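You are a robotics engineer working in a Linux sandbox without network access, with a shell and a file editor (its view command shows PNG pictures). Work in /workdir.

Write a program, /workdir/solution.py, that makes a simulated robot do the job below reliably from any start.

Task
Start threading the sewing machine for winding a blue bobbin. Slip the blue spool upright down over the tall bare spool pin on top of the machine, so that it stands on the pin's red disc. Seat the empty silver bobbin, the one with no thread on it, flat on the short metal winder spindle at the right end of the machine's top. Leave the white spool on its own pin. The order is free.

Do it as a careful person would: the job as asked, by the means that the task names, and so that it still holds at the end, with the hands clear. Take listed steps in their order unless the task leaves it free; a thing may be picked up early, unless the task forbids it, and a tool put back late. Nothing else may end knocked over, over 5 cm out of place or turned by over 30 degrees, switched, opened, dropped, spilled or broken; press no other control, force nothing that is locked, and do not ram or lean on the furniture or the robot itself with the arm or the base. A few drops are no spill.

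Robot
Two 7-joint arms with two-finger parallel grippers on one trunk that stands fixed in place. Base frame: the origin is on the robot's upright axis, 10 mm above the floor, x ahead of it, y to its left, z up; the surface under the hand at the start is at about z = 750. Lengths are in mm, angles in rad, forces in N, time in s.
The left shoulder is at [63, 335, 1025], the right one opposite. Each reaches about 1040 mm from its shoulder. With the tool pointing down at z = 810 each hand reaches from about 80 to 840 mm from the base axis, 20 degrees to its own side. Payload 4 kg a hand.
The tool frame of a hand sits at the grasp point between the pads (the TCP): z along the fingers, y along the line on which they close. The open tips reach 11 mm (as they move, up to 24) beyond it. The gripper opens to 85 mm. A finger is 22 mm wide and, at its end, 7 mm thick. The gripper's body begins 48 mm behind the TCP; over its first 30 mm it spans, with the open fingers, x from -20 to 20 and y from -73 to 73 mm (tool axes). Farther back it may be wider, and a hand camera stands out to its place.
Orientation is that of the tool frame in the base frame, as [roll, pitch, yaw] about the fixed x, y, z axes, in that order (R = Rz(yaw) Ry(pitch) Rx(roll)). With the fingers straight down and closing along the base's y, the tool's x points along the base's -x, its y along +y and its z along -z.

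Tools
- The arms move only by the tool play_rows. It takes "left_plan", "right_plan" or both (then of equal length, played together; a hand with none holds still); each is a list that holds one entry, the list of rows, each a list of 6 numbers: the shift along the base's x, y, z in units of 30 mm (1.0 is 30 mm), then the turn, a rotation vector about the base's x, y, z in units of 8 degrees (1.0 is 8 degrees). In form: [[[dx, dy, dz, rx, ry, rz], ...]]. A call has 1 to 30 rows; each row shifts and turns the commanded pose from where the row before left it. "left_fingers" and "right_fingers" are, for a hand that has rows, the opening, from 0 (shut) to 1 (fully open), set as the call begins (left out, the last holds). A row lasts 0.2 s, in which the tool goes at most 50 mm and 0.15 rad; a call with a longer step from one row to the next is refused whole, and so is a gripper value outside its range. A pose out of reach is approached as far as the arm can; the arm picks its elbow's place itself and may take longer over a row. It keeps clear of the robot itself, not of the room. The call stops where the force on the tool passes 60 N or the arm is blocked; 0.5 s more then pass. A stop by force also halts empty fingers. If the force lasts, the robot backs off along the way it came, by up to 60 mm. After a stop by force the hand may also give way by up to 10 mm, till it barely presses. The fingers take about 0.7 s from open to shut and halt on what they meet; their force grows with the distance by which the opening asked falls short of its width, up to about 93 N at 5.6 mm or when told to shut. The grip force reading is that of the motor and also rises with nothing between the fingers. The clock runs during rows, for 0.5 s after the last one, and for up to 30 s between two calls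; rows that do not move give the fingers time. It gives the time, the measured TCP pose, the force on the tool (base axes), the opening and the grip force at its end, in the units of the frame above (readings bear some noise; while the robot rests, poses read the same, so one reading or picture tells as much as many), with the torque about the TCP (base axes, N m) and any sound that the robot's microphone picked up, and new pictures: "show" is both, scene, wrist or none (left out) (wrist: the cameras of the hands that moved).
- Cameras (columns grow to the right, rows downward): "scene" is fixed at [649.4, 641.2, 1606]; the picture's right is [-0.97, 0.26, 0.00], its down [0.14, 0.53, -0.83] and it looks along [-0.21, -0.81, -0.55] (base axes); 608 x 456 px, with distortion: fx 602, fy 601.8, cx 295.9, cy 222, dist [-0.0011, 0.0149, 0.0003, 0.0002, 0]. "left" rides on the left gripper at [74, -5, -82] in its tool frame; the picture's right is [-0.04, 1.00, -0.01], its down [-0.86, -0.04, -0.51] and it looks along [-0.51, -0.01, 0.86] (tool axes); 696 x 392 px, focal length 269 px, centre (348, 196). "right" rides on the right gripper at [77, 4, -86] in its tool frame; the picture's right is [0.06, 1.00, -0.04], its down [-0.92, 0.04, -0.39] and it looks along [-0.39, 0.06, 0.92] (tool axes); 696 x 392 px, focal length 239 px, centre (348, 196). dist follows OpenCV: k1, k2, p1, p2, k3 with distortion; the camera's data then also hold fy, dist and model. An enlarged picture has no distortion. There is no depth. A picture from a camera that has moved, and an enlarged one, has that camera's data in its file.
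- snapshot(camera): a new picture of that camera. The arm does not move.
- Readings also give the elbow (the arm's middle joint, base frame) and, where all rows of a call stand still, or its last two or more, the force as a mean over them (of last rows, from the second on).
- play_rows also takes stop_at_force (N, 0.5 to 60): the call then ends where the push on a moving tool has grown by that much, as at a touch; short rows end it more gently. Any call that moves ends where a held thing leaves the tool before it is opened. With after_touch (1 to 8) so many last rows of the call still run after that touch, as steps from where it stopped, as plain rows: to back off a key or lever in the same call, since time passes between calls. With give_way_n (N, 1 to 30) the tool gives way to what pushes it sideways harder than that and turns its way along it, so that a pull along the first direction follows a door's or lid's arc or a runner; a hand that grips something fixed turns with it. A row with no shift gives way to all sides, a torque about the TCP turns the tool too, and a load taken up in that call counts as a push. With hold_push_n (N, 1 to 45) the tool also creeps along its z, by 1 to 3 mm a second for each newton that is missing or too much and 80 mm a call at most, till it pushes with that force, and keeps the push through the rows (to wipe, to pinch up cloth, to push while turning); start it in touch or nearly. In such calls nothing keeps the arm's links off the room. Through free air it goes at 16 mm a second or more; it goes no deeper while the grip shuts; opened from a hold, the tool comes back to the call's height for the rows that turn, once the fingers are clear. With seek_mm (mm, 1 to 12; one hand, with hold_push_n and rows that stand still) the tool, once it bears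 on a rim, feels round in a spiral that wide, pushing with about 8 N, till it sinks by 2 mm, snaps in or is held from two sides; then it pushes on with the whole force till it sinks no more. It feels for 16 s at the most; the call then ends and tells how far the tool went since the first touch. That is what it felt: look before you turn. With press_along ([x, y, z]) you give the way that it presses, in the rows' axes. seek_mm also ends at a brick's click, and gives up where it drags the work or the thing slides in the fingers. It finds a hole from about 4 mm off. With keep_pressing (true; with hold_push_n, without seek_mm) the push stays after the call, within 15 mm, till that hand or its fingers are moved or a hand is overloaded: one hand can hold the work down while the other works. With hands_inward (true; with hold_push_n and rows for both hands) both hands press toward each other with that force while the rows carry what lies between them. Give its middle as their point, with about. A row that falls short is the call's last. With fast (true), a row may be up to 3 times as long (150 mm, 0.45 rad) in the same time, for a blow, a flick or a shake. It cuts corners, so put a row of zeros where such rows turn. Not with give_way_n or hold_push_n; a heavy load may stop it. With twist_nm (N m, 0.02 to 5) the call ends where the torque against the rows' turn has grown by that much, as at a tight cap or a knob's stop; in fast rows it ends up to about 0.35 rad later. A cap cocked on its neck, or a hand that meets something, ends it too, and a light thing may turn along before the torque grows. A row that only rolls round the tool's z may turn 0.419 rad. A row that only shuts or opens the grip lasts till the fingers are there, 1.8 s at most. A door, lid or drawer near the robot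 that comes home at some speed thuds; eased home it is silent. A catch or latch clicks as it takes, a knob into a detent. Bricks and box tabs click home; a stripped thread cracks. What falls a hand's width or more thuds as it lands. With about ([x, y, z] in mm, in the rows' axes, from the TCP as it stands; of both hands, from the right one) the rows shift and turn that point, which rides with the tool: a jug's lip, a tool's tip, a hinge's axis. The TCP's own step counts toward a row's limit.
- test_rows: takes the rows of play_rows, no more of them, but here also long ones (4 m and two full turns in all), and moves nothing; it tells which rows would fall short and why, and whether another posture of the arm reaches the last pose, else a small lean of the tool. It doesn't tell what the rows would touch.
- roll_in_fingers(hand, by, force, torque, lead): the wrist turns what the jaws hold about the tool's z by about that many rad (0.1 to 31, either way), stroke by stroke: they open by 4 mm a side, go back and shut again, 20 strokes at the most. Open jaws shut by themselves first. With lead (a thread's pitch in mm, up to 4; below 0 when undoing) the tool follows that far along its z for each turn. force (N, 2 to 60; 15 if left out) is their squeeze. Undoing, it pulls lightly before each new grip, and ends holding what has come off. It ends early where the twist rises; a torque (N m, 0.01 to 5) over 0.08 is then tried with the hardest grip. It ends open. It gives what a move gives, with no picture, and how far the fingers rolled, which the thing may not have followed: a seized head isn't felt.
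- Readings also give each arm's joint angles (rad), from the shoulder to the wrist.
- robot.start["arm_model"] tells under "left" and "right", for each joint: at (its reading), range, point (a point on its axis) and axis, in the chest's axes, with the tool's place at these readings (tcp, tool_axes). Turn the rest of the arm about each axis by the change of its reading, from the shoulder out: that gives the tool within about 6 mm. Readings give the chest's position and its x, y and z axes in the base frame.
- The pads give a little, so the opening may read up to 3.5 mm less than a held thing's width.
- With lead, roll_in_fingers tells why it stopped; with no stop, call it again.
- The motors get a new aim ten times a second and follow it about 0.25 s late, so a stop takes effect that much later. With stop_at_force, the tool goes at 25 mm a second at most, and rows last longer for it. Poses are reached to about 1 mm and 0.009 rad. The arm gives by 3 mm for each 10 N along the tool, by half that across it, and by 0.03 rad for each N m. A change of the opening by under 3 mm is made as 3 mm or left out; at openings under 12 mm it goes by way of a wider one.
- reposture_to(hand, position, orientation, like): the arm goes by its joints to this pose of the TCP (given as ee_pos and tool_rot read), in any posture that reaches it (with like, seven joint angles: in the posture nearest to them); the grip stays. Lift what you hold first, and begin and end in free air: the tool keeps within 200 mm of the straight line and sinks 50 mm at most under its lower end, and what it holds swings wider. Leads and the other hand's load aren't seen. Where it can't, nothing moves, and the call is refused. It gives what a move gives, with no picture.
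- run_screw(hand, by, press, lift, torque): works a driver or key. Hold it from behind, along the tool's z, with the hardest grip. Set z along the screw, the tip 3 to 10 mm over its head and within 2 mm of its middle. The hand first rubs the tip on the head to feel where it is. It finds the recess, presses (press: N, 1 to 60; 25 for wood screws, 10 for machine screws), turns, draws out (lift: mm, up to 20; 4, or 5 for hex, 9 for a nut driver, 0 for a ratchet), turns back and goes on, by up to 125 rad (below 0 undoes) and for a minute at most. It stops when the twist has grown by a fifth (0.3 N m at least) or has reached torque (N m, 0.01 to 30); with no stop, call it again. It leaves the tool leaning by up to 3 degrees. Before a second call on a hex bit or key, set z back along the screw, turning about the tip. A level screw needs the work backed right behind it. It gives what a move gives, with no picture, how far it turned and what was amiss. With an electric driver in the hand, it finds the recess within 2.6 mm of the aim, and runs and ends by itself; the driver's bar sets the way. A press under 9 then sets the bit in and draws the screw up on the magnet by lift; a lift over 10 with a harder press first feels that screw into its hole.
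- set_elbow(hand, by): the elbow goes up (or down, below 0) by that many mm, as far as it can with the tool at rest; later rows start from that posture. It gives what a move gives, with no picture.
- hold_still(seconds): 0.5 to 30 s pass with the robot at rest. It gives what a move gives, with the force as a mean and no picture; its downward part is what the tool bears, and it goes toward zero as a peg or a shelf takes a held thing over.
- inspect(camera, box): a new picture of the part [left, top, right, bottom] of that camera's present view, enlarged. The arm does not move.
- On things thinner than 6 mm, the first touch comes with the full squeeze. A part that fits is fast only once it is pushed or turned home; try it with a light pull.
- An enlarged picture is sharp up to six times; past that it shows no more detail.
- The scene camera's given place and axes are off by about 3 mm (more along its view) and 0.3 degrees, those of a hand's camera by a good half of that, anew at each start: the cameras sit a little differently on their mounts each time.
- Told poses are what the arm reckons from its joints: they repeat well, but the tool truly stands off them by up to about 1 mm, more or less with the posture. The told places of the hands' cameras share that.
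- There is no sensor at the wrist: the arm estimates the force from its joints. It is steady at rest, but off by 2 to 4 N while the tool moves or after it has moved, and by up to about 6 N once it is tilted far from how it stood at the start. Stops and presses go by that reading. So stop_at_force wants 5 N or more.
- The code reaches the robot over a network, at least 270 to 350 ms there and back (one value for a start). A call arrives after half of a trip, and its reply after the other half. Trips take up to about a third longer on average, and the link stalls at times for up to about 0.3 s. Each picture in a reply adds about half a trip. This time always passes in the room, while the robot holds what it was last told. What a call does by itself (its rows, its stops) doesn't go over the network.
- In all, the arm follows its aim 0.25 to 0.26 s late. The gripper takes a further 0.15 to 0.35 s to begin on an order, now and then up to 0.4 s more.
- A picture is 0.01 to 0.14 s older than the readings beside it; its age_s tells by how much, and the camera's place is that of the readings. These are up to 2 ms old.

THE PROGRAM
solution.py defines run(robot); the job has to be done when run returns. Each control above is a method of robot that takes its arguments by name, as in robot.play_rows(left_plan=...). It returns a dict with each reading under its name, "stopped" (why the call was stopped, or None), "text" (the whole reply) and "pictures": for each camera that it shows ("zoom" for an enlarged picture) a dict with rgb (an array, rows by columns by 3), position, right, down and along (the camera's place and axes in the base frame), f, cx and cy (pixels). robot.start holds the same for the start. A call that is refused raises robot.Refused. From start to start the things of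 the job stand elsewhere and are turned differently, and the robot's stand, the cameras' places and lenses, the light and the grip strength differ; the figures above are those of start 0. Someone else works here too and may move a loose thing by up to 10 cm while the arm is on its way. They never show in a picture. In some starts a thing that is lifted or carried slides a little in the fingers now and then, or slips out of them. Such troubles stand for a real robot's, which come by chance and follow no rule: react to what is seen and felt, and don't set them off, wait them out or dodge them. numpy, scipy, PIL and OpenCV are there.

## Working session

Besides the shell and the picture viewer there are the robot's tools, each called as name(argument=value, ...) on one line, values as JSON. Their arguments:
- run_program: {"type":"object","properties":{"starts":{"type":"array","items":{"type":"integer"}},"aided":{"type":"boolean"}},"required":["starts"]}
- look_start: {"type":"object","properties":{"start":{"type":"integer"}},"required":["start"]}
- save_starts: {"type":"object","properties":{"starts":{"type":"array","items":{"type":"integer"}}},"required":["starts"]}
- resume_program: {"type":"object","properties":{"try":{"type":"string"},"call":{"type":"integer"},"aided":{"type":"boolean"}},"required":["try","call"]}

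Start 0 reads:
clock: 0.0
left_ee_pos: [351.5, 133.6, 1256.6]
left_tool_rot: [3.142, 0.0, 3.142]
left_force: [0.0, 0.0, 0.0]
left_moment: [0.0, 0.0, 0.0]
left_opening: 85.0
left_finger_force: 0.1
left_joint angles: [0.489, 0.155, -0.131, 1.007, 0.021, 1.981, 2.531]
left_elbow: [119.1, 305.0, 1440.9]
right_ee_pos: [338.9, -163.2, 1256.9]
right_tool_rot: [3.141, 0.002, -3.141]
right_force: [0.0, 0.0, 0.0]
right_moment: [0.0, 0.0, 0.0]
right_opening: 85.0
right_finger_force: 0.0
right_joint angles: [0.44, 0.087, -0.112, 1.086, 0.01, 1.969, 2.595]
right_elbow: [94.9, -320.1, 1444.0]
chest position: [0.0, 0.0, 1024.9]
chest axes: [[1.0, 0.0, 0.0], [0.0, 1.0, 0.0], [0.0, 0.0, 1.0]]
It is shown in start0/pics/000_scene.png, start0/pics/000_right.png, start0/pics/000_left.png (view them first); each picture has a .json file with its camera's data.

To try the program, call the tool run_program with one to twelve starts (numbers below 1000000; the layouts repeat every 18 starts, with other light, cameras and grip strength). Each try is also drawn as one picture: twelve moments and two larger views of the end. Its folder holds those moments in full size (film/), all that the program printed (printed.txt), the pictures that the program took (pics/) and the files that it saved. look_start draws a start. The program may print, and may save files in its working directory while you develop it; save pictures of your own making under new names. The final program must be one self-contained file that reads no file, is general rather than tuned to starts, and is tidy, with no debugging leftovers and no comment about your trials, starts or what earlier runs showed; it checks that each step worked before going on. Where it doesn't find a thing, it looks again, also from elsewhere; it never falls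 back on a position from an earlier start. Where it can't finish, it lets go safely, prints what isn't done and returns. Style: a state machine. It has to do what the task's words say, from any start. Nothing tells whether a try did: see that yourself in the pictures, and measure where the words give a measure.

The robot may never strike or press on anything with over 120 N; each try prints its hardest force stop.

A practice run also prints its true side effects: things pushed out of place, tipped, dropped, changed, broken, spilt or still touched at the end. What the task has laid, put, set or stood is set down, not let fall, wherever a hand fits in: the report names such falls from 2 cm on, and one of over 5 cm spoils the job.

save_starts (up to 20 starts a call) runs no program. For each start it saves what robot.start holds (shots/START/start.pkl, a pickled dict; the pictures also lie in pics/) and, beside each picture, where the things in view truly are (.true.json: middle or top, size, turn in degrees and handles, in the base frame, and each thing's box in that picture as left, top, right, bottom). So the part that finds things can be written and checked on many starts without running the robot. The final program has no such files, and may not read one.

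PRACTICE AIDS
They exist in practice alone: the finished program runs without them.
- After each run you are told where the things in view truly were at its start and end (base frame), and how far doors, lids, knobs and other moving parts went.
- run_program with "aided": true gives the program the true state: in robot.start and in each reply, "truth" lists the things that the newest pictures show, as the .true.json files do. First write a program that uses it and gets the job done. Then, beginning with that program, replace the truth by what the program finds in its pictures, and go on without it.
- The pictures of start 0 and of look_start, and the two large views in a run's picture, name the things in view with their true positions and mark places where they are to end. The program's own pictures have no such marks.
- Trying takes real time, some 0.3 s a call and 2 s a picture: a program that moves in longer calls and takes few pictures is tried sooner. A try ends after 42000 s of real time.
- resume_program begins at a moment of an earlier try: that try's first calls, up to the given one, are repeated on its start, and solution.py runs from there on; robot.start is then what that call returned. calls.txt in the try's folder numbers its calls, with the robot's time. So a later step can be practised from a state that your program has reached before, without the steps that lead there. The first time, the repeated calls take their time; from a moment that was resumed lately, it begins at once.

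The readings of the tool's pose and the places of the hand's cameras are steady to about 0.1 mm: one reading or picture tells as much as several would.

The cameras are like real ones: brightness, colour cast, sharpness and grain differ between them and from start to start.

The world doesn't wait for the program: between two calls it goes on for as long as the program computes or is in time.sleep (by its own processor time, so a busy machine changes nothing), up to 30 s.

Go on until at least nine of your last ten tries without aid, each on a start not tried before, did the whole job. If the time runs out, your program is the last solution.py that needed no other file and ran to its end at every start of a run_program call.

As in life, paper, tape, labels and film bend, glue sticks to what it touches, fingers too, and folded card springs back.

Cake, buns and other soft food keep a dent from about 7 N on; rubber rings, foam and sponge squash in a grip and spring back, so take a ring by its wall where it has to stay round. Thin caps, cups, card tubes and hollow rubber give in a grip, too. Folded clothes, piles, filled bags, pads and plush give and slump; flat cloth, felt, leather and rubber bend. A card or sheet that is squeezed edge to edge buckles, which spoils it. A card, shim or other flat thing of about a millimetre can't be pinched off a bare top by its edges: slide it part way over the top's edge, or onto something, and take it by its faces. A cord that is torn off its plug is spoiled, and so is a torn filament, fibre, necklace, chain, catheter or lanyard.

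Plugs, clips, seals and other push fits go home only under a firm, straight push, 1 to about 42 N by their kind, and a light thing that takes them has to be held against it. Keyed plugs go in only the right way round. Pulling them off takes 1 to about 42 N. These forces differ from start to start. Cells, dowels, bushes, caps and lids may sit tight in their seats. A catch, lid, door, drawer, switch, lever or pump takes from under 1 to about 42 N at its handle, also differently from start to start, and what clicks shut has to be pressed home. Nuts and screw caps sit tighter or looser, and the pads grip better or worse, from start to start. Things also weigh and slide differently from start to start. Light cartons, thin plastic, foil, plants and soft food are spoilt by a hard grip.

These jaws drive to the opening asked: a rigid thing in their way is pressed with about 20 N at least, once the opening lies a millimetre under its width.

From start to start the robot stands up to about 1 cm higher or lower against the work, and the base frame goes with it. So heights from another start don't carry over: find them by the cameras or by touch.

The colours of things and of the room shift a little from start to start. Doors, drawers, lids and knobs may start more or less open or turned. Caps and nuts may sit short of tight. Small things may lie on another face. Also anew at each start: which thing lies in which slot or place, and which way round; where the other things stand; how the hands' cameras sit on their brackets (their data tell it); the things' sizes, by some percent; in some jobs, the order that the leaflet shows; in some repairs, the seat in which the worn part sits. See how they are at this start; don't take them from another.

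```bash
cd /workdir; ls -laR . | head -50; cat start0/pics/*.json; nproc; free -g; python3 -c "import cv2, scipy, numpy; print(cv2.__version__, scipy.__version__, numpy.__version__)"
```

```text
.:
total 16
drwxr-xr-x  4 agent agent 4096 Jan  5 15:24 .
drwxr-xr-x 22 root  root  4096 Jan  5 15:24 ..
drwxr-xr-x  2 agent agent 4096 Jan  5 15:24 pics
drwxr-xr-x  3 agent agent 4096 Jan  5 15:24 start0

./pics:
total 8
drwxr-xr-x 2 agent agent 4096 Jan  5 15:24 .
drwxr-xr-x 4 agent agent 4096 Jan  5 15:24 ..

./start0:
total 12
drwxr-xr-x 3 agent agent 4096 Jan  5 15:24 .
drwxr-xr-x 4 agent agent 4096 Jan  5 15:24 ..
drwxr-xr-x 2 agent agent 4096 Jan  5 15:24 pics

./start0/pics:
total 1184
drwxr-xr-x 2 agent agent   4096 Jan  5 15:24 .
drwxr-xr-x 3 agent agent   4096 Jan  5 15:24 ..
-rw-r--r-- 1 agent agent    195 Jan  1  1970 000_left.json
-rw-r--r-- 1 agent agent 402220 Jan  1  1970 000_left.png
-rw-r--r-- 1 agent agent    197 Jan  1  1970 000_right.json
-rw-r--r-- 1 agent agent 426968 Jan  1  1970 000_right.png
-rw-r--r-- 1 agent agent    271 Jan  1  1970 000_scene.json
-rw-r--r-- 1 agent agent 352339 Jan  1  1970 000_scene.png
{"position": [278.5, 128.0, 1339.0], "right": [0.039, 0.9992, 0.0094], "down": [0.8622, -0.0384, 0.5051], "along": [0.5051, -0.0116, -0.863], "f": 268.8, "cx": 348.0, "cy": 196.0, "age_s": 0.122}{"position": [260.9, -159.6, 1342.8], "right": [-0.0597, 0.9973, 0.0427], "down": [0.9205, 0.0385, 0.3888], "along": [0.3862, 0.0625, -0.9203], "f": 239.1, "cx": 348.0, "cy": 196.0, "age_s": 0.111}{"position": [649.4, 641.2, 1606.0], "right": [-0.9664, 0.257, 0.0], "down": [0.1422, 0.5347, -0.833], "along": [-0.2141, -0.805, -0.5533], "f": 602.0, "cx": 295.9, "cy": 222.0, "fy": 601.8, "dist": [-0.0011, 0.0149, 0.0003, 0.0002, 0], "model": "radial", "age_s":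 0.115}2
               total        used        free      shared  buff/cache   available
Mem:               3           0           3           0           0           3
Swap:              0           0           0
4.12.0 1.16.1 2.3.5
```

View /workdir/start0/pics/000_scene.png

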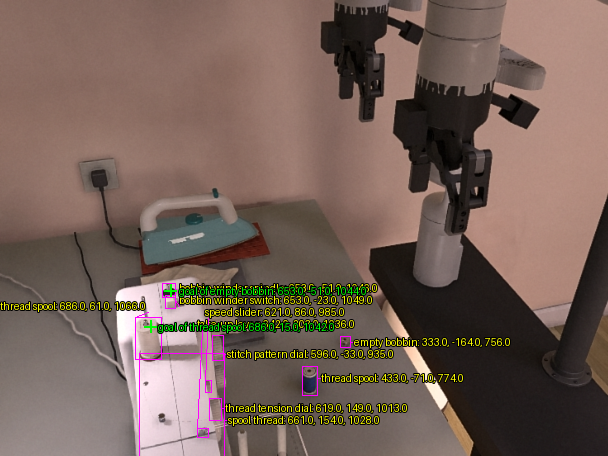

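View /workdir/start0/pics/000_right.png

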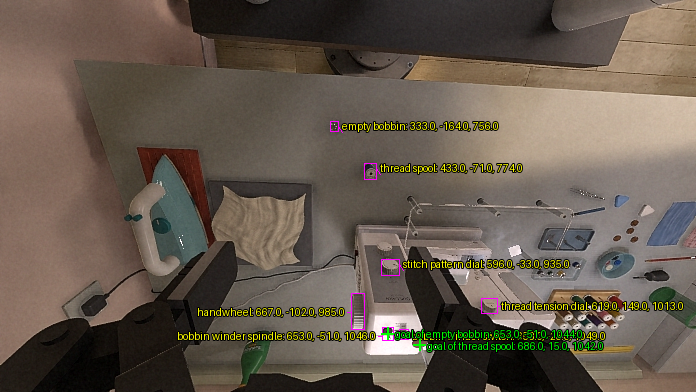

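View /workdir/start0/pics/000_left.png

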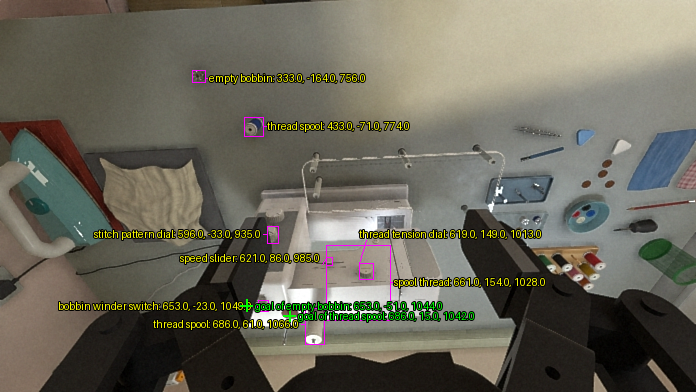

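save_starts(starts=[0,1,2,3,4,5,6,7,8,9,10,11,12,13,14,15,16,17])

```text
shots/0: start.pkl, pics/000_scene.true.json, pics/000_right.true.json, pics/000_left.true.json
shots/1: start.pkl, pics/000_scene.true.json, pics/000_right.true.json, pics/000_left.true.json
shots/2: start.pkl, pics/000_scene.true.json, pics/000_right.true.json, pics/000_left.true.json
shots/3: start.pkl, pics/000_scene.true.json, pics/000_right.true.json, pics/000_left.true.json
shots/4: start.pkl, pics/000_scene.true.json, pics/000_right.true.json, pics/000_left.true.json
shots/5: start.pkl, pics/000_scene.true.json, pics/000_right.true.json, pics/000_left.true.json
shots/6: start.pkl, pics/000_scene.true.json, pics/000_right.true.json, pics/000_left.true.json
shots/7: start.pkl, pics/000_scene.true.json, pics/000_right.true.json, pics/000_left.true.json
shots/8: start.pkl, pics/000_scene.true.json, pics/000_right.true.json, pics/000_left.true.json
shots/9: start.pkl, pics/000_scene.true.json, pics/000_right.true.json, pics/000_left.true.json
shots/10: start.pkl, pics/000_scene.true.json, pics/000_right.true.json, pics/000_left.true.json
shots/11: start.pkl, pics/000_scene.true.json, pics/000_right.true.json, pics/000_left.true.json
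shots/12: start.pkl, pics/000_scene.true.json, pics/000_right.true.json, pics/000_left.true.json
shots/13: start.pkl, pics/000_scene.true.json, pics/000_right.true.json, pics/000_left.true.json
shots/14: start.pkl, pics/000_scene.true.json, pics/000_right.true.json, pics/000_left.true.json
shots/15: start.pkl, pics/000_scene.true.json, pics/000_right.true.json, pics/000_left.true.json
shots/16: start.pkl, pics/000_scene.true.json, pics/000_right.true.json, pics/000_left.true.json
shots/17: start.pkl, pics/000_scene.true.json, pics/000_right.true.json, pics/000_left.true.json
```

```bash
cd /workdir; ls shots/0 shots/0/pics; cat shots/0/pics/000_scene.true.json; echo; python3 -c "
import pickle
d=pickle.load(open('shots/0/start.pkl','rb'))
for k,v in d.items():
    if k=='pictures':
        for c,p in v.items(): print(c,{a:(b if a!='rgb' else b.shape) for a,b in p.items()})
    else: print(k,repr(v))
"
```

```text
shots/0:
pics
start.pkl

shots/0/pics:
000_left.json
000_left.png
000_left.true.json
000_right.json
000_right.png
000_right.true.json
000_scene.json
000_scene.png
000_scene.true.json
{"time_s": 0.0, "things": [{"name": "thread spool", "centre": [433.0, -71.0, 774.0], "size": [26.0, 26.0, 48.0], "yaw": -89.0, "tilt": 0, "foot_top_z": [750.0, 798.0], "box": [302, 366, 317, 395]}, {"name": "right spool pin", "top": [686.0, 15.0, 1042.0], "size": [32.0, 32.0], "yaw": -89.0}, {"name": "empty bobbin", "centre": [333.0, -164.0, 756.0], "size": [20.0, 20.0, 12.0], "yaw": -82.0, "tilt": 0, "foot_top_z": [750.0, 762.0], "box": [340, 336, 350, 347]}, {"name": "bobbin winder", "top": [653.0, -51.0, 1044.0], "size": [24.0, 24.0], "yaw": -89.0}, {"name": "thread tension dial", "centre": [619.0, 149.0, 1013.0], "handles": [[618.0, 149.0, 1013.0]], "moves": "turns", "axis": [1.0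, 0.01, 0.0], "pivot": [624.0, 149.0, 1013.0], "now": -0.0, "shut_open": [-90.0, 90.0], "box": [209, 398, 221, 420]}, {"name": "take-up lever", "centre": [642.0, 203.0, 1036.0], "moves": "slides", "axis": [0.0, 0.0, -1.0], "now": 0.0, "shut_open": [-1.0, 51.0], "box": [197, 428, 208, 437]}, {"name": "speed slider", "centre": [621.0, 86.0, 985.0], "handles": [[620.0, 86.0, 985.0]], "moves": "slides", "axis": [0.01, -1.0, 0.0], "now": 20.0, "shut_open": [0.0, 40.0], "box": [205, 380, 211, 392]}, {"name": "spool thread", "centre": [661.0, 154.0, 1028.0], "corners": [[699.0, 63.0, 1053.0], [617.0, 188.0, 975.0], [612.0, 185.0, 958.0], [699.0, 63.0, 1053.0]], "top_z": 1053.0, "box": [139, 353, 224, 456]}, {"name": "thread spool", "centre": [686.0, 61.0, 1066.0], "size": [26.0, 26.0, 48.0], "yaw": -89.0, "tilt": 0, "foot_top_z": [1042.0, 1090.0], "box": [135, 317, 161, 359]}, {"name": "bobbin winder spindle", "centre": [653.0, -51.0, 1046.0], "moves": "turns", "axis": [0.0, 0.0, 1.0], "pivot": [653.0, -51.0, 1041.0], "now": 0.0, "shut_open": [0.0, 360.0], "box": [162, 283, 175, 297]}, {"name": "bobbin winder switch", "centre": [653.0, -23.0, 1049.0], "handles": [[653.0, -23.0, 1050.0]], "moves": "slides", "axis": [0.01, -1.0, 0.0], "now": 0.0, "shut_open": [0.0, 10.0], "box": [165, 295, 175, 308]}, {"name": "handwheel", "centre": [667.0, -102.0, 985.0], "handles": [[667.0, -103.0, 985.0]], "moves": "turns", "axis": [0.01, -1.0, 0.0], "pivot": [667.0, -101.0, 985.0], "now": 0.0, "shut_open": [0.0, 360.0]}, {"name": "stitch pattern dial", "centre": [596.0, -33.0, 935.0], "handles": [[594.0, -33.0, 935.0]], "moves": "turns", "axis": [1.0, 0.01, 0.0], "pivot": [603.0, -33.0, 935.0], "now": -60.0, "shut_open": [-60.0, 60.0], "box": [212, 335, 223, 360]}]}
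stopped None
text 'clock: 0.0\nleft_ee_pos: [351.5, 133.6, 1256.6]\nleft_tool_rot: [3.142, 0.0, 3.142]\nleft_force: [0.0, 0.0, 0.0]\nleft_moment: [0.0, 0.0, 0.0]\nleft_opening: 85.0\nleft_finger_force: 0.1\nleft_joint angles: [0.489, 0.155, -0.131, 1.007, 0.021, 1.981, 2.531]\nleft_elbow: [119.1, 305.0, 1440.9]\nright_ee_pos: [338.9, -163.2, 1256.9]\nright_tool_rot: [3.141, 0.002, -3.141]\nright_force: [0.0, 0.0, 0.0]\nright_moment: [0.0, 0.0, 0.0]\nright_opening: 85.0\nright_finger_force: 0.0\nright_joint angles: [0.44, 0.087, -0.112, 1.086, 0.01, 1.969, 2.595]\nright_elbow: [94.9, -320.1, 1444.0]\nchest position: [0.0, 0.0, 1024.9]\nchest axes: [[1.0, 0.0, 0.0], [0.0, 1.0, 0.0], [0.0, 0.0, 1.0]]'
clock 0.0
left_ee_pos [351.5, 133.6, 1256.6]
left_tool_rot [3.142, 0.0, 3.142]
left_force [0.0, 0.0, 0.0]
left_moment [0.0, 0.0, 0.0]
left_opening 85.0
left_finger_force 0.1
left_joint angles [0.489, 0.155, -0.131, 1.007, 0.021, 1.981, 2.531]
left_elbow [119.1, 305.0, 1440.9]
right_ee_pos [338.9, -163.2, 1256.9]
right_tool_rot [3.141, 0.002, -3.141]
right_force [0.0, 0.0, 0.0]
right_moment [0.0, 0.0, 0.0]
right_opening 85.0
right_finger_force 0.0
right_joint angles [0.44, 0.087, -0.112, 1.086, 0.01, 1.969, 2.595]
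right_elbow [94.9, -320.1, 1444.0]
chest position [0.0, 0.0, 1024.9]
chest axes [[1.0, 0.0, 0.0], [0.0, 1.0, 0.0], [0.0, 0.0, 1.0]]
scene {'position': array([ 649.4,  641.2, 1606. ]), 'right': array([-0.9664,  0.257 ,  0.    ]), 'down': array([ 0.1422,  0.5347, -0.833 ]), 'along': array([-0.2141, -0.805 , -0.5533]), 'f': 602.0, 'cx': 295.9, 'cy': 222.0, 'fy': 601.8, 'dist': array([-0.0011,  0.0149,  0.0003,  0.0002,  0.    ]), 'model': 'radial', 'age_s': 0.115, 'rgb': (456, 608, 3)}
right {'position': array([ 260.9, -159.6, 1342.8]), 'right': array([-0.0597,  0.9973,  0.0427]), 'down': array([0.9205, 0.0385, 0.3888]), 'along': array([ 0.3862,  0.0625, -0.9203]), 'f': 239.1, 'cx': 348.0, 'cy': 196.0, 'age_s': 0.111, 'rgb': (392, 696, 3)}
left {'position': array([ 278.5,  128. , 1339. ]), 'right': array([0.039 , 0.9992, 0.0094]), 'down': array([ 0.8622, -0.0384,  0.5051]), 'along': array([ 0.5051, -0.0116, -0.863 ]), 'f': 268.8, 'cx': 348.0, 'cy': 196.0, 'age_s': 0.122, 'rgb': (392, 696, 3)}
arm_model {'left': {'at': [0.48956, 0.15481, -0.13142, 1.0074, 0.02182, 1.98043, 2.53143], 'range': [[-3.05433, 3.05433], [-2.19911, 2.19911], [-3.05433, 3.05433], [0.03491, 2.53073], [-3.05433, 3.05433], [-2.04204, 2.04204], [-3.05433, 3.05433]], 'point': [[60.0, 330.0, -128.4], [62.5, 334.7, 0.0], [94.2, 325.1, 207.9], [119.1, 304.7, 415.9], [272.0, 189.9, 499.0], [351.5, 134.0, 541.2], [351.4, 133.8, 373.8]], 'axis': [[0.0, 0.0, -1.0], [0.4702, 0.8826, 0.0], [0.1361, -0.0725, 0.988], [0.5804, 0.8141, -0.0202], [0.7515, -0.5258, 0.3985], [0.5734, 0.8193, -0.0003], [0.0001, -0.0004, -1.0]], 'slides': [False, False, False, False, False, False, False], 'tcp': [351.4, 133.8, 231.7], 'tool_axes': [[-1.0, 0.0004, -0.0001], [0.0004, 1.0, -0.0004], [0.0001, -0.0004, -1.0]]}, 'right': {'at':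 [0.43982, 0.08709, -0.111, 1.0849, 0.0103, 1.96891, 2.59583], 'range': [[-3.05433, 3.05433], [-2.19911, 2.19911], [-3.05433, 3.05433], [0.03491, 2.53073], [-3.05433, 3.05433], [-2.04204, 2.04204], [-3.05433, 3.05433]], 'point': [[60.0, -330.0, -128.4], [62.3, -334.9, 0.0], [81.6, -332.8, 209.6], [94.8, -319.6, 419.2], [255.5, -214.4, 500.3], [338.8, -163.5, 541.5], [338.9, -163.3, 374.0]], 'axis': [[0.0, 0.0, 1.0], [-0.4259, 0.9048, 0.0], [-0.0787, -0.037, -0.9962], [-0.5231, 0.8522, 0.0096], [-0.7872, -0.4788, -0.3887], [-0.5197, 0.8543, 0.0001], [-0.0009, -0.0006, 1.0]], 'slides': [False, False, False, False, False, False, False], 'tcp': [339.0, -163.2, 232.0], 'tool_axes': [[-1.0, -0.0007, -0.0009], [-0.0007, 1.0, 0.0006], [0.0009, 0.0006, -1.0]]}}
```

```bash
cd /workdir; cat > summ.py <<'E'
import json,pickle,sys
for s in map(int,sys.argv[1:]):
    d=pickle.load(open(f'shots/{s}/start.pkl','rb'))
    th={}
    for c in ['scene','left','right']:
        for t in json.load(open(f'shots/{s}/pics/000_{c}.true.json'))['things']:
            k=(t['name'],tuple(t.get('centre',t.get('top'))))
            th.setdefault(k,[t,''])[1]+=c[0] if 'box' in t else ''
    print('==',s,d['left_ee_pos'],d['right_ee_pos'],d['pictures']['scene']['position'],d['pictures']['left']['f'],d['pictures']['right']['f'])
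    for k,(t,c) in th.items():
        if any(w in k[0] for w in ['dial','lever','slider','handwheel','spool thread']): continue
        print('   ',k,t.get('size'),t.get('yaw'),t.get('tilt'),t.get('foot_top_z'),c)
E
python3 summ.py $(seq 0 17)
python3 -c "
from PIL import Image
for cam,w,h in [('scene',608,456),('right',696,392),('left',696,392)]:
  for g in range(2):
    M=Image.new('RGB',(w*3,h*3))
    for i in range(9):
        import pickle
        d=pickle.load(open(f'shots/{g*9+i}/start.pkl','rb'))
        M.paste(Image.fromarray(d['pictures'][cam]['rgb']),(i%3*w,i//3*h))
    M.save(f'/tmp/m_{cam}{g}.png')
"
```

```text
== 0 [351.5, 133.6, 1256.6] [338.9, -163.2, 1256.9] [ 649.4  641.2 1606. ] 268.8 239.1
    ('thread spool', (433.0, -71.0, 774.0)) [26.0, 26.0, 48.0] -89.0 0 [750.0, 798.0] slr
    ('right spool pin', (686.0, 15.0, 1042.0)) [32.0, 32.0] -89.0 None None 
    ('empty bobbin', (333.0, -164.0, 756.0)) [20.0, 20.0, 12.0] -82.0 0 [750.0, 762.0] slr
    ('bobbin winder', (653.0, -51.0, 1044.0)) [24.0, 24.0] -89.0 None None 
    ('thread spool', (686.0, 61.0, 1066.0)) [26.0, 26.0, 48.0] -89.0 0 [1042.0, 1090.0] sl
    ('bobbin winder spindle', (653.0, -51.0, 1046.0)) None None None None sr
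    ('bobbin winder switch', (653.0, -23.0, 1049.0)) None None None None slr
== 1 [334.1, 172.8, 1264.3] [359.9, -108.9, 1263.4] [ 897.4  474.6 1695.1] 275.0 296.7
    ('thread spool', (455.0, 48.0, 781.0)) [26.0, 26.0, 48.0] -86.0 0 [757.0, 805.0] slr
    ('right spool pin', (702.0, 151.0, 1049.0)) [32.0, 32.0] -86.0 None None 
    ('empty bobbin', (384.0, 18.0, 763.0)) [20.0, 20.0, 12.0] 9.0 0 [757.0, 769.0] slr
    ('bobbin winder', (673.0, 82.0, 1051.0)) [24.0, 24.0] -86.0 None None 
    ('bobbin winder switch', (671.0, 110.0, 1056.0)) None None None None sl
    ('bobbin winder spindle', (673.0, 82.0, 1053.0)) None None None None sl
    ('thread spool', (699.0, 196.0, 1073.0)) [26.0, 26.0, 48.0] -86.0 0 [1049.0, 1097.0] sl
== 2 [373.8, 335.5, 1129.1] [301.0, -226.5, 1268.3] [ 738.6  646.9 1648.2] 300.3 299.2
    ('thread spool', (425.0, -103.0, 787.0)) [26.0, 26.0, 48.0] -96.0 0 [763.0, 811.0] slr
    ('right spool pin', (686.0, -44.0, 1054.0)) [32.0, 32.0] -96.0 None None 
    ('empty bobbin', (422.0, -310.0, 768.0)) [20.0, 20.0, 12.0] 60.0 0 [763.0, 774.0] sr
    ('bobbin winder', (646.0, -106.0, 1057.0)) [24.0, 24.0] -96.0 None None 
    ('acrylic extension table', (619.0, 187.0, 805.0)) [415.0, 209.0, 85.0] -96.0 0 [763.0, 848.0] slr
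    ('bobbin winder spindle', (646.0, -106.0, 1058.0)) None None None None sr
    ('threader barrel', (673.0, 163.0, 879.0)) None None None None l
    ('bobbin winder switch', (648.0, -79.0, 1061.0)) None None None None sr
    ('tweezers', (560.0, 471.0, 765.0)) [116.0, 4.0, 6.0] -57.0 0 [763.0, 768.0] lr
    ('bobbin door', (638.0, 156.0, 824.0)) None None None None lr
== 3 [357.9, 116.8, 1265.3] [326.1, -187.3, 1264.9] [1051.2 -238.9 1724.5] 261.9 246.5
    ('thread spool', (495.0, -23.0, 783.0)) [26.0, 26.0, 48.0] -94.0 0 [759.0, 807.0] slr
    ('right spool pin', (754.0, 44.0, 1051.0)) [32.0, 32.0] -94.0 None None 
    ('empty bobbin', (330.0, -97.0, 765.0)) [20.0, 20.0, 12.0] 179.0 0 [759.0, 771.0] slr
    ('bobbin winder', (715.0, -20.0, 1053.0)) [24.0, 24.0] -94.0 None None 
    ('bobbin winder switch', (717.0, 8.0, 1057.0)) None None None None slr
    ('bobbin winder spindle', (715.0, -20.0, 1054.0)) None None None None slr
    ('thread spool', (757.0, 90.0, 1075.0)) [26.0, 26.0, 48.0] -94.0 0 [1051.0, 1099.0] sl
== 4 [363.9, 96.0, 1268.2] [329.0, -181.9, 1268.0] [ 873.4  511.1 1562.3] 291.7 250.1
    ('thread spool', (423.0, -65.0, 786.0)) [26.0, 26.0, 48.0] -89.0 0 [762.0, 810.0] slr
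    ('right spool pin', (675.0, 24.0, 1054.0)) [32.0, 32.0] -89.0 None None 
    ('empty bobbin', (414.0, -194.0, 768.0)) [20.0, 20.0, 12.0] -171.0 0 [762.0, 774.0] slr
    ('bobbin winder', (643.0, -43.0, 1056.0)) [24.0, 24.0] -89.0 None None 
    ('bobbin winder switch', (642.0, -15.0, 1060.0)) None None None None slr
    ('thread spool', (675.0, 70.0, 1078.0)) [26.0, 26.0, 48.0] -89.0 0 [1054.0, 1102.0] sl
    ('bobbin winder spindle', (643.0, -43.0, 1057.0)) None None None None slr
== 5 [329.2, 181.7, 1262.3] [356.8, -119.1, 1262.3] [ 736.3  496.1 1770.5] 276.7 239.2
    ('thread spool', (482.0, -21.0, 781.0)) [26.0, 26.0, 48.0] -84.0 0 [757.0, 805.0] slr
    ('right spool pin', (726.0, 90.0, 1048.0)) [32.0, 32.0] -84.0 None None 
    ('empty bobbin', (437.0, -72.0, 762.0)) [20.0, 20.0, 12.0] -127.0 0 [757.0, 768.0] slr
    ('bobbin winder', (699.0, 20.0, 1051.0)) [24.0, 24.0] -84.0 None None 
    ('bobbin winder spindle', (699.0, 20.0, 1052.0)) None None None None slr
    ('bobbin winder switch', (696.0, 48.0, 1055.0)) None None None None slr
    ('thread spool', (721.0, 135.0, 1072.0)) [26.0, 26.0, 48.0] -84.0 0 [1048.0, 1096.0] sl
== 6 [359.0, 112.5, 1270.8] [341.0, -158.8, 1271.0] [ 872.9  425.6 1667.9] 261.8 279.5
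    ('thread spool', (412.0, -78.0, 789.0)) [26.0, 26.0, 48.0] -91.0 0 [765.0, 813.0] slr
    ('right spool pin', (667.0, 4.0, 1056.0)) [32.0, 32.0] -91.0 None None 
    ('empty bobbin', (305.0, -97.0, 771.0)) [20.0, 20.0, 12.0] -157.0 0 [765.0, 776.0] slr
    ('bobbin winder', (632.0, -62.0, 1059.0)) [24.0, 24.0] -91.0 None None 
    ('thread spool', (667.0, 50.0, 1080.0)) [26.0, 26.0, 48.0] -91.0 0 [1056.0, 1104.0] sl
    ('bobbin winder spindle', (632.0, -62.0, 1060.0)) None None None None sr
    ('bobbin winder switch', (633.0, -34.0, 1063.0)) None None None None slr
== 7 [355.4, 123.4, 1264.2] [349.7, -139.1, 1264.1] [ 469.7  620.9 1704.7] 251.1 258.6
    ('thread spool', (452.0, -31.0, 782.0)) [26.0, 26.0, 48.0] -96.0 0 [758.0, 806.0] slr
    ('right spool pin', (714.0, 25.0, 1050.0)) [32.0, 32.0] -96.0 None None 
    ('empty bobbin', (353.0, -32.0, 764.0)) [20.0, 20.0, 12.0] 46.0 0 [758.0, 770.0] slr
    ('bobbin winder', (673.0, -37.0, 1052.0)) [24.0, 24.0] -96.0 None None 
    ('bobbin winder spindle', (673.0, -37.0, 1053.0)) None None None None slr
    ('bobbin winder switch', (676.0, -9.0, 1056.0)) None None None None slr
    ('thread spool', (719.0, 71.0, 1074.0)) [26.0, 26.0, 48.0] -96.0 0 [1050.0, 1098.0] slr
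== 8 [341.8, 158.3, 1272.2] [357.0, -119.0, 1272.3] [ 908.1 -298.6 1720.3] 240.0 285.1
    ('thread spool', (404.0, 11.0, 790.0)) [26.0, 26.0, 48.0] -89.0 0 [766.0, 814.0] slr
    ('right spool pin', (656.0, 99.0, 1058.0)) [32.0, 32.0] -89.0 None None 
    ('empty bobbin', (331.0, -41.0, 772.0)) [20.0, 20.0, 12.0] -60.0 0 [766.0, 778.0] slr
    ('bobbin winder', (624.0, 33.0, 1060.0)) [24.0, 24.0] -89.0 None None 
    ('bobbin winder switch', (623.0, 61.0, 1064.0)) None None None None sl
    ('thread spool', (656.0, 145.0, 1082.0)) [26.0, 26.0, 48.0] -89.0 0 [1058.0, 1106.0] sl
    ('bobbin winder spindle', (624.0, 33.0, 1061.0)) None None None None slr
    ('start-stop button', (594.0, 256.0, 949.0)) None None None None r
== 9 [355.9, 122.2, 1260.7] [329.6, -181.7, 1261.1] [1080.3 -445.7 1500.2] 239.5 295.0
    ('thread spool', (426.0, -8.0, 779.0)) [26.0, 26.0, 48.0] -92.0 0 [755.0, 803.0] slr
    ('right spool pin', (683.0, 66.0, 1047.0)) [32.0, 32.0] -92.0 None None 
    ('empty bobbin', (390.0, -197.0, 761.0)) [20.0, 20.0, 12.0] -80.0 0 [755.0, 766.0] slr
    ('bobbin winder', (646.0, 2.0, 1049.0)) [24.0, 24.0] -92.0 None None 
    ('bobbin winder switch', (647.0, 29.0, 1053.0)) None None None None sl
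    ('bobbin winder spindle', (646.0, 2.0, 1050.0)) None None None None sl
    ('thread spool', (684.0, 112.0, 1071.0)) [26.0, 26.0, 48.0] -92.0 0 [1047.0, 1095.0] sl
== 10 [339.7, 162.0, 1274.8] [356.3, -120.0, 1273.3] [ 826.6 -475.3 1686.9] 282.0 289.7
    ('thread spool', (436.0, -12.0, 793.0)) [26.0, 26.0, 48.0] -86.0 0 [769.0, 817.0] slr
    ('right spool pin', (684.0, 88.0, 1061.0)) [32.0, 32.0] -86.0 None None 
    ('empty bobbin', (337.0, -46.0, 775.0)) [20.0, 20.0, 12.0] -164.0 0 [769.0, 781.0] slr
    ('bobbin winder', (655.0, 20.0, 1063.0)) [24.0, 24.0] -86.0 None None 
    ('bobbin winder spindle', (655.0, 20.0, 1064.0)) None None None None slr
    ('thread spool', (681.0, 134.0, 1085.0)) [26.0, 26.0, 48.0] -86.0 0 [1061.0, 1109.0] sl
    ('bobbin winder switch', (653.0, 48.0, 1067.0)) None None None None slr
== 11 [356.1, 122.9, 1263.0] [339.2, -162.6, 1263.4] [ 544.5  599.8 1678.4] 260.5 250.7
    ('thread spool', (450.0, -13.0, 782.0)) [26.0, 26.0, 48.0] -90.0 0 [758.0, 806.0] slr
    ('right spool pin', (704.0, 73.0, 1049.0)) [32.0, 32.0] -90.0 None None 
    ('empty bobbin', (474.0, -85.0, 763.0)) [20.0, 20.0, 12.0] 44.0 0 [758.0, 769.0] slr
    ('bobbin winder', (670.0, 7.0, 1052.0)) [24.0, 24.0] -90.0 None None 
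    ('bobbin winder switch', (670.0, 35.0, 1056.0)) None None None None slr
    ('bobbin winder spindle', (670.0, 7.0, 1053.0)) None None None None slr
    ('thread spool', (704.0, 119.0, 1073.0)) [26.0, 26.0, 48.0] -90.0 0 [1049.0, 1097.0] sl
== 12 [372.8, 335.6, 1128.8] [334.9, -171.0, 1274.3] [1097.6 -290.3 1523.1] 269.4 268.9
    ('thread spool', (458.0, -32.0, 793.0)) [26.0, 26.0, 48.0] -89.0 0 [769.0, 817.0] slr
    ('right spool pin', (710.0, 58.0, 1060.0)) [32.0, 32.0] -89.0 None None 
    ('empty bobbin', (352.0, -174.0, 774.0)) [20.0, 20.0, 12.0] 99.0 0 [769.0, 780.0] slr
    ('bobbin winder', (677.0, -9.0, 1063.0)) [24.0, 24.0] -89.0 None None 
    ('start-stop button', (646.0, 215.0, 951.0)) None None None None l
    ('reverse button', (646.0, 227.0, 922.0)) None None None None l
    ('acrylic extension table', (615.0, 279.0, 811.0)) [415.0, 209.0, 85.0] -89.0 0 [769.0, 854.0] slr
    ('threader barrel', (673.0, 262.0, 885.0)) None None None None l
    ('bobbin door', (639.0, 251.0, 830.0)) None None None None lr
    ('thread spool', (709.0, 104.0, 1084.0)) [26.0, 26.0, 48.0] -89.0 0 [1060.0, 1108.0] s
    ('feed dog', (674.0, 253.0, 852.0)) None None None None sl
    ('presser foot lifter', (746.0, 231.0, 953.0)) None None None None s
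== 13 [366.1, 87.2, 1262.0] [296.7, -231.5, 1262.0] [ 281.9  620.3 1602.5] 275.5 246.2
    ('thread spool', (462.0, -81.0, 780.0)) [26.0, 26.0, 48.0] -97.0 0 [756.0, 804.0] slr
    ('right spool pin', (724.0, -27.0, 1047.0)) [32.0, 32.0] -97.0 None None 
    ('empty bobbin', (364.0, -203.0, 762.0)) [20.0, 20.0, 12.0] 89.0 0 [756.0, 767.0] slr
    ('bobbin winder', (682.0, -89.0, 1050.0)) [24.0, 24.0] -97.0 None None 
    ('bobbin winder switch', (686.0, -61.0, 1054.0)) None None None None slr
    ('thread spool', (729.0, 18.0, 1071.0)) [26.0, 26.0, 48.0] -97.0 0 [1047.0, 1095.0] sl
    ('bobbin winder spindle', (682.0, -89.0, 1051.0)) None None None None slr
== 14 [351.6, 135.4, 1258.9] [328.8, -182.3, 1258.5] [1003.7 -489.8 1559.9] 251.3 266.8
    ('thread spool', (452.0, -43.0, 776.0)) [26.0, 26.0, 48.0] -94.0 0 [752.0, 800.0] slr
    ('right spool pin', (712.0, 21.0, 1044.0)) [32.0, 32.0] -94.0 None None 
    ('empty bobbin', (310.0, -44.0, 758.0)) [20.0, 20.0, 12.0] -76.0 0 [752.0, 764.0] slr
    ('bobbin winder', (673.0, -42.0, 1046.0)) [24.0, 24.0] -94.0 None None 
    ('bobbin winder switch', (675.0, -14.0, 1051.0)) None None None None slr
    ('thread spool', (715.0, 67.0, 1068.0)) [26.0, 26.0, 48.0] -94.0 0 [1044.0, 1092.0] slr
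    ('bobbin winder spindle', (673.0, -42.0, 1048.0)) None None None None sr
== 15 [354.2, 127.0, 1273.5] [350.4, -138.4, 1274.2] [ 989.9 -413.3 1636.8] 300.5 270.5
    ('thread spool', (467.0, -59.0, 792.0)) [26.0, 26.0, 48.0] -88.0 0 [768.0, 816.0] slr
    ('right spool pin', (718.0, 32.0, 1060.0)) [32.0, 32.0] -88.0 None None 
    ('empty bobbin', (505.0, -98.0, 774.0)) [20.0, 20.0, 12.0] 4.0 0 [768.0, 780.0] slr
    ('bobbin winder', (686.0, -35.0, 1062.0)) [24.0, 24.0] -88.0 None None 
    ('bobbin winder spindle', (686.0, -35.0, 1063.0)) None None None None slr
    ('thread spool', (717.0, 78.0, 1084.0)) [26.0, 26.0, 48.0] -88.0 0 [1060.0, 1108.0] slr
    ('bobbin winder switch', (686.0, -7.0, 1066.0)) None None None None slr
== 16 [370.1, 70.7, 1256.3] [318.7, -199.7, 1255.8] [ 937.   268.7 1676.6] 289.4 299.6
    ('thread spool', (411.0, -78.0, 774.0)) [26.0, 26.0, 48.0] -90.0 0 [750.0, 798.0] slr
    ('right spool pin', (666.0, 4.0, 1042.0)) [32.0, 32.0] -90.0 None None 
    ('empty bobbin', (422.0, -157.0, 756.0)) [20.0, 20.0, 12.0] 154.0 0 [750.0, 762.0] slr
    ('bobbin winder', (632.0, -61.0, 1044.0)) [24.0, 24.0] -90.0 None None 
    ('bobbin winder switch', (632.0, -33.0, 1049.0)) None None None None slr
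    ('thread spool', (666.0, 50.0, 1066.0)) [26.0, 26.0, 48.0] -90.0 0 [1042.0, 1090.0] slr
    ('bobbin winder spindle', (632.0, -61.0, 1046.0)) None None None None slr
== 17 [359.3, 111.8, 1258.9] [348.0, -143.5, 1259.4] [1017.2 -358.1 1638.5] 261.5 256.2
    ('thread spool', (457.0, -43.0, 777.0)) [26.0, 26.0, 48.0] -91.0 0 [753.0, 801.0] slr
    ('right spool pin', (712.0, 37.0, 1045.0)) [32.0, 32.0] -91.0 None None 
    ('empty bobbin', (343.0, -113.0, 759.0)) [20.0, 20.0, 12.0] -71.0 0 [753.0, 765.0] slr
    ('bobbin winder', (677.0, -28.0, 1047.0)) [24.0, 24.0] -91.0 None None 
    ('bobbin winder switch', (678.0, 0.0, 1051.0)) None None None None slr
    ('thread spool', (713.0, 83.0, 1069.0)) [26.0, 26.0, 48.0] -91.0 0 [1045.0, 1093.0] slr
    ('bobbin winder spindle', (677.0, -28.0, 1048.0)) None None None None slr
```

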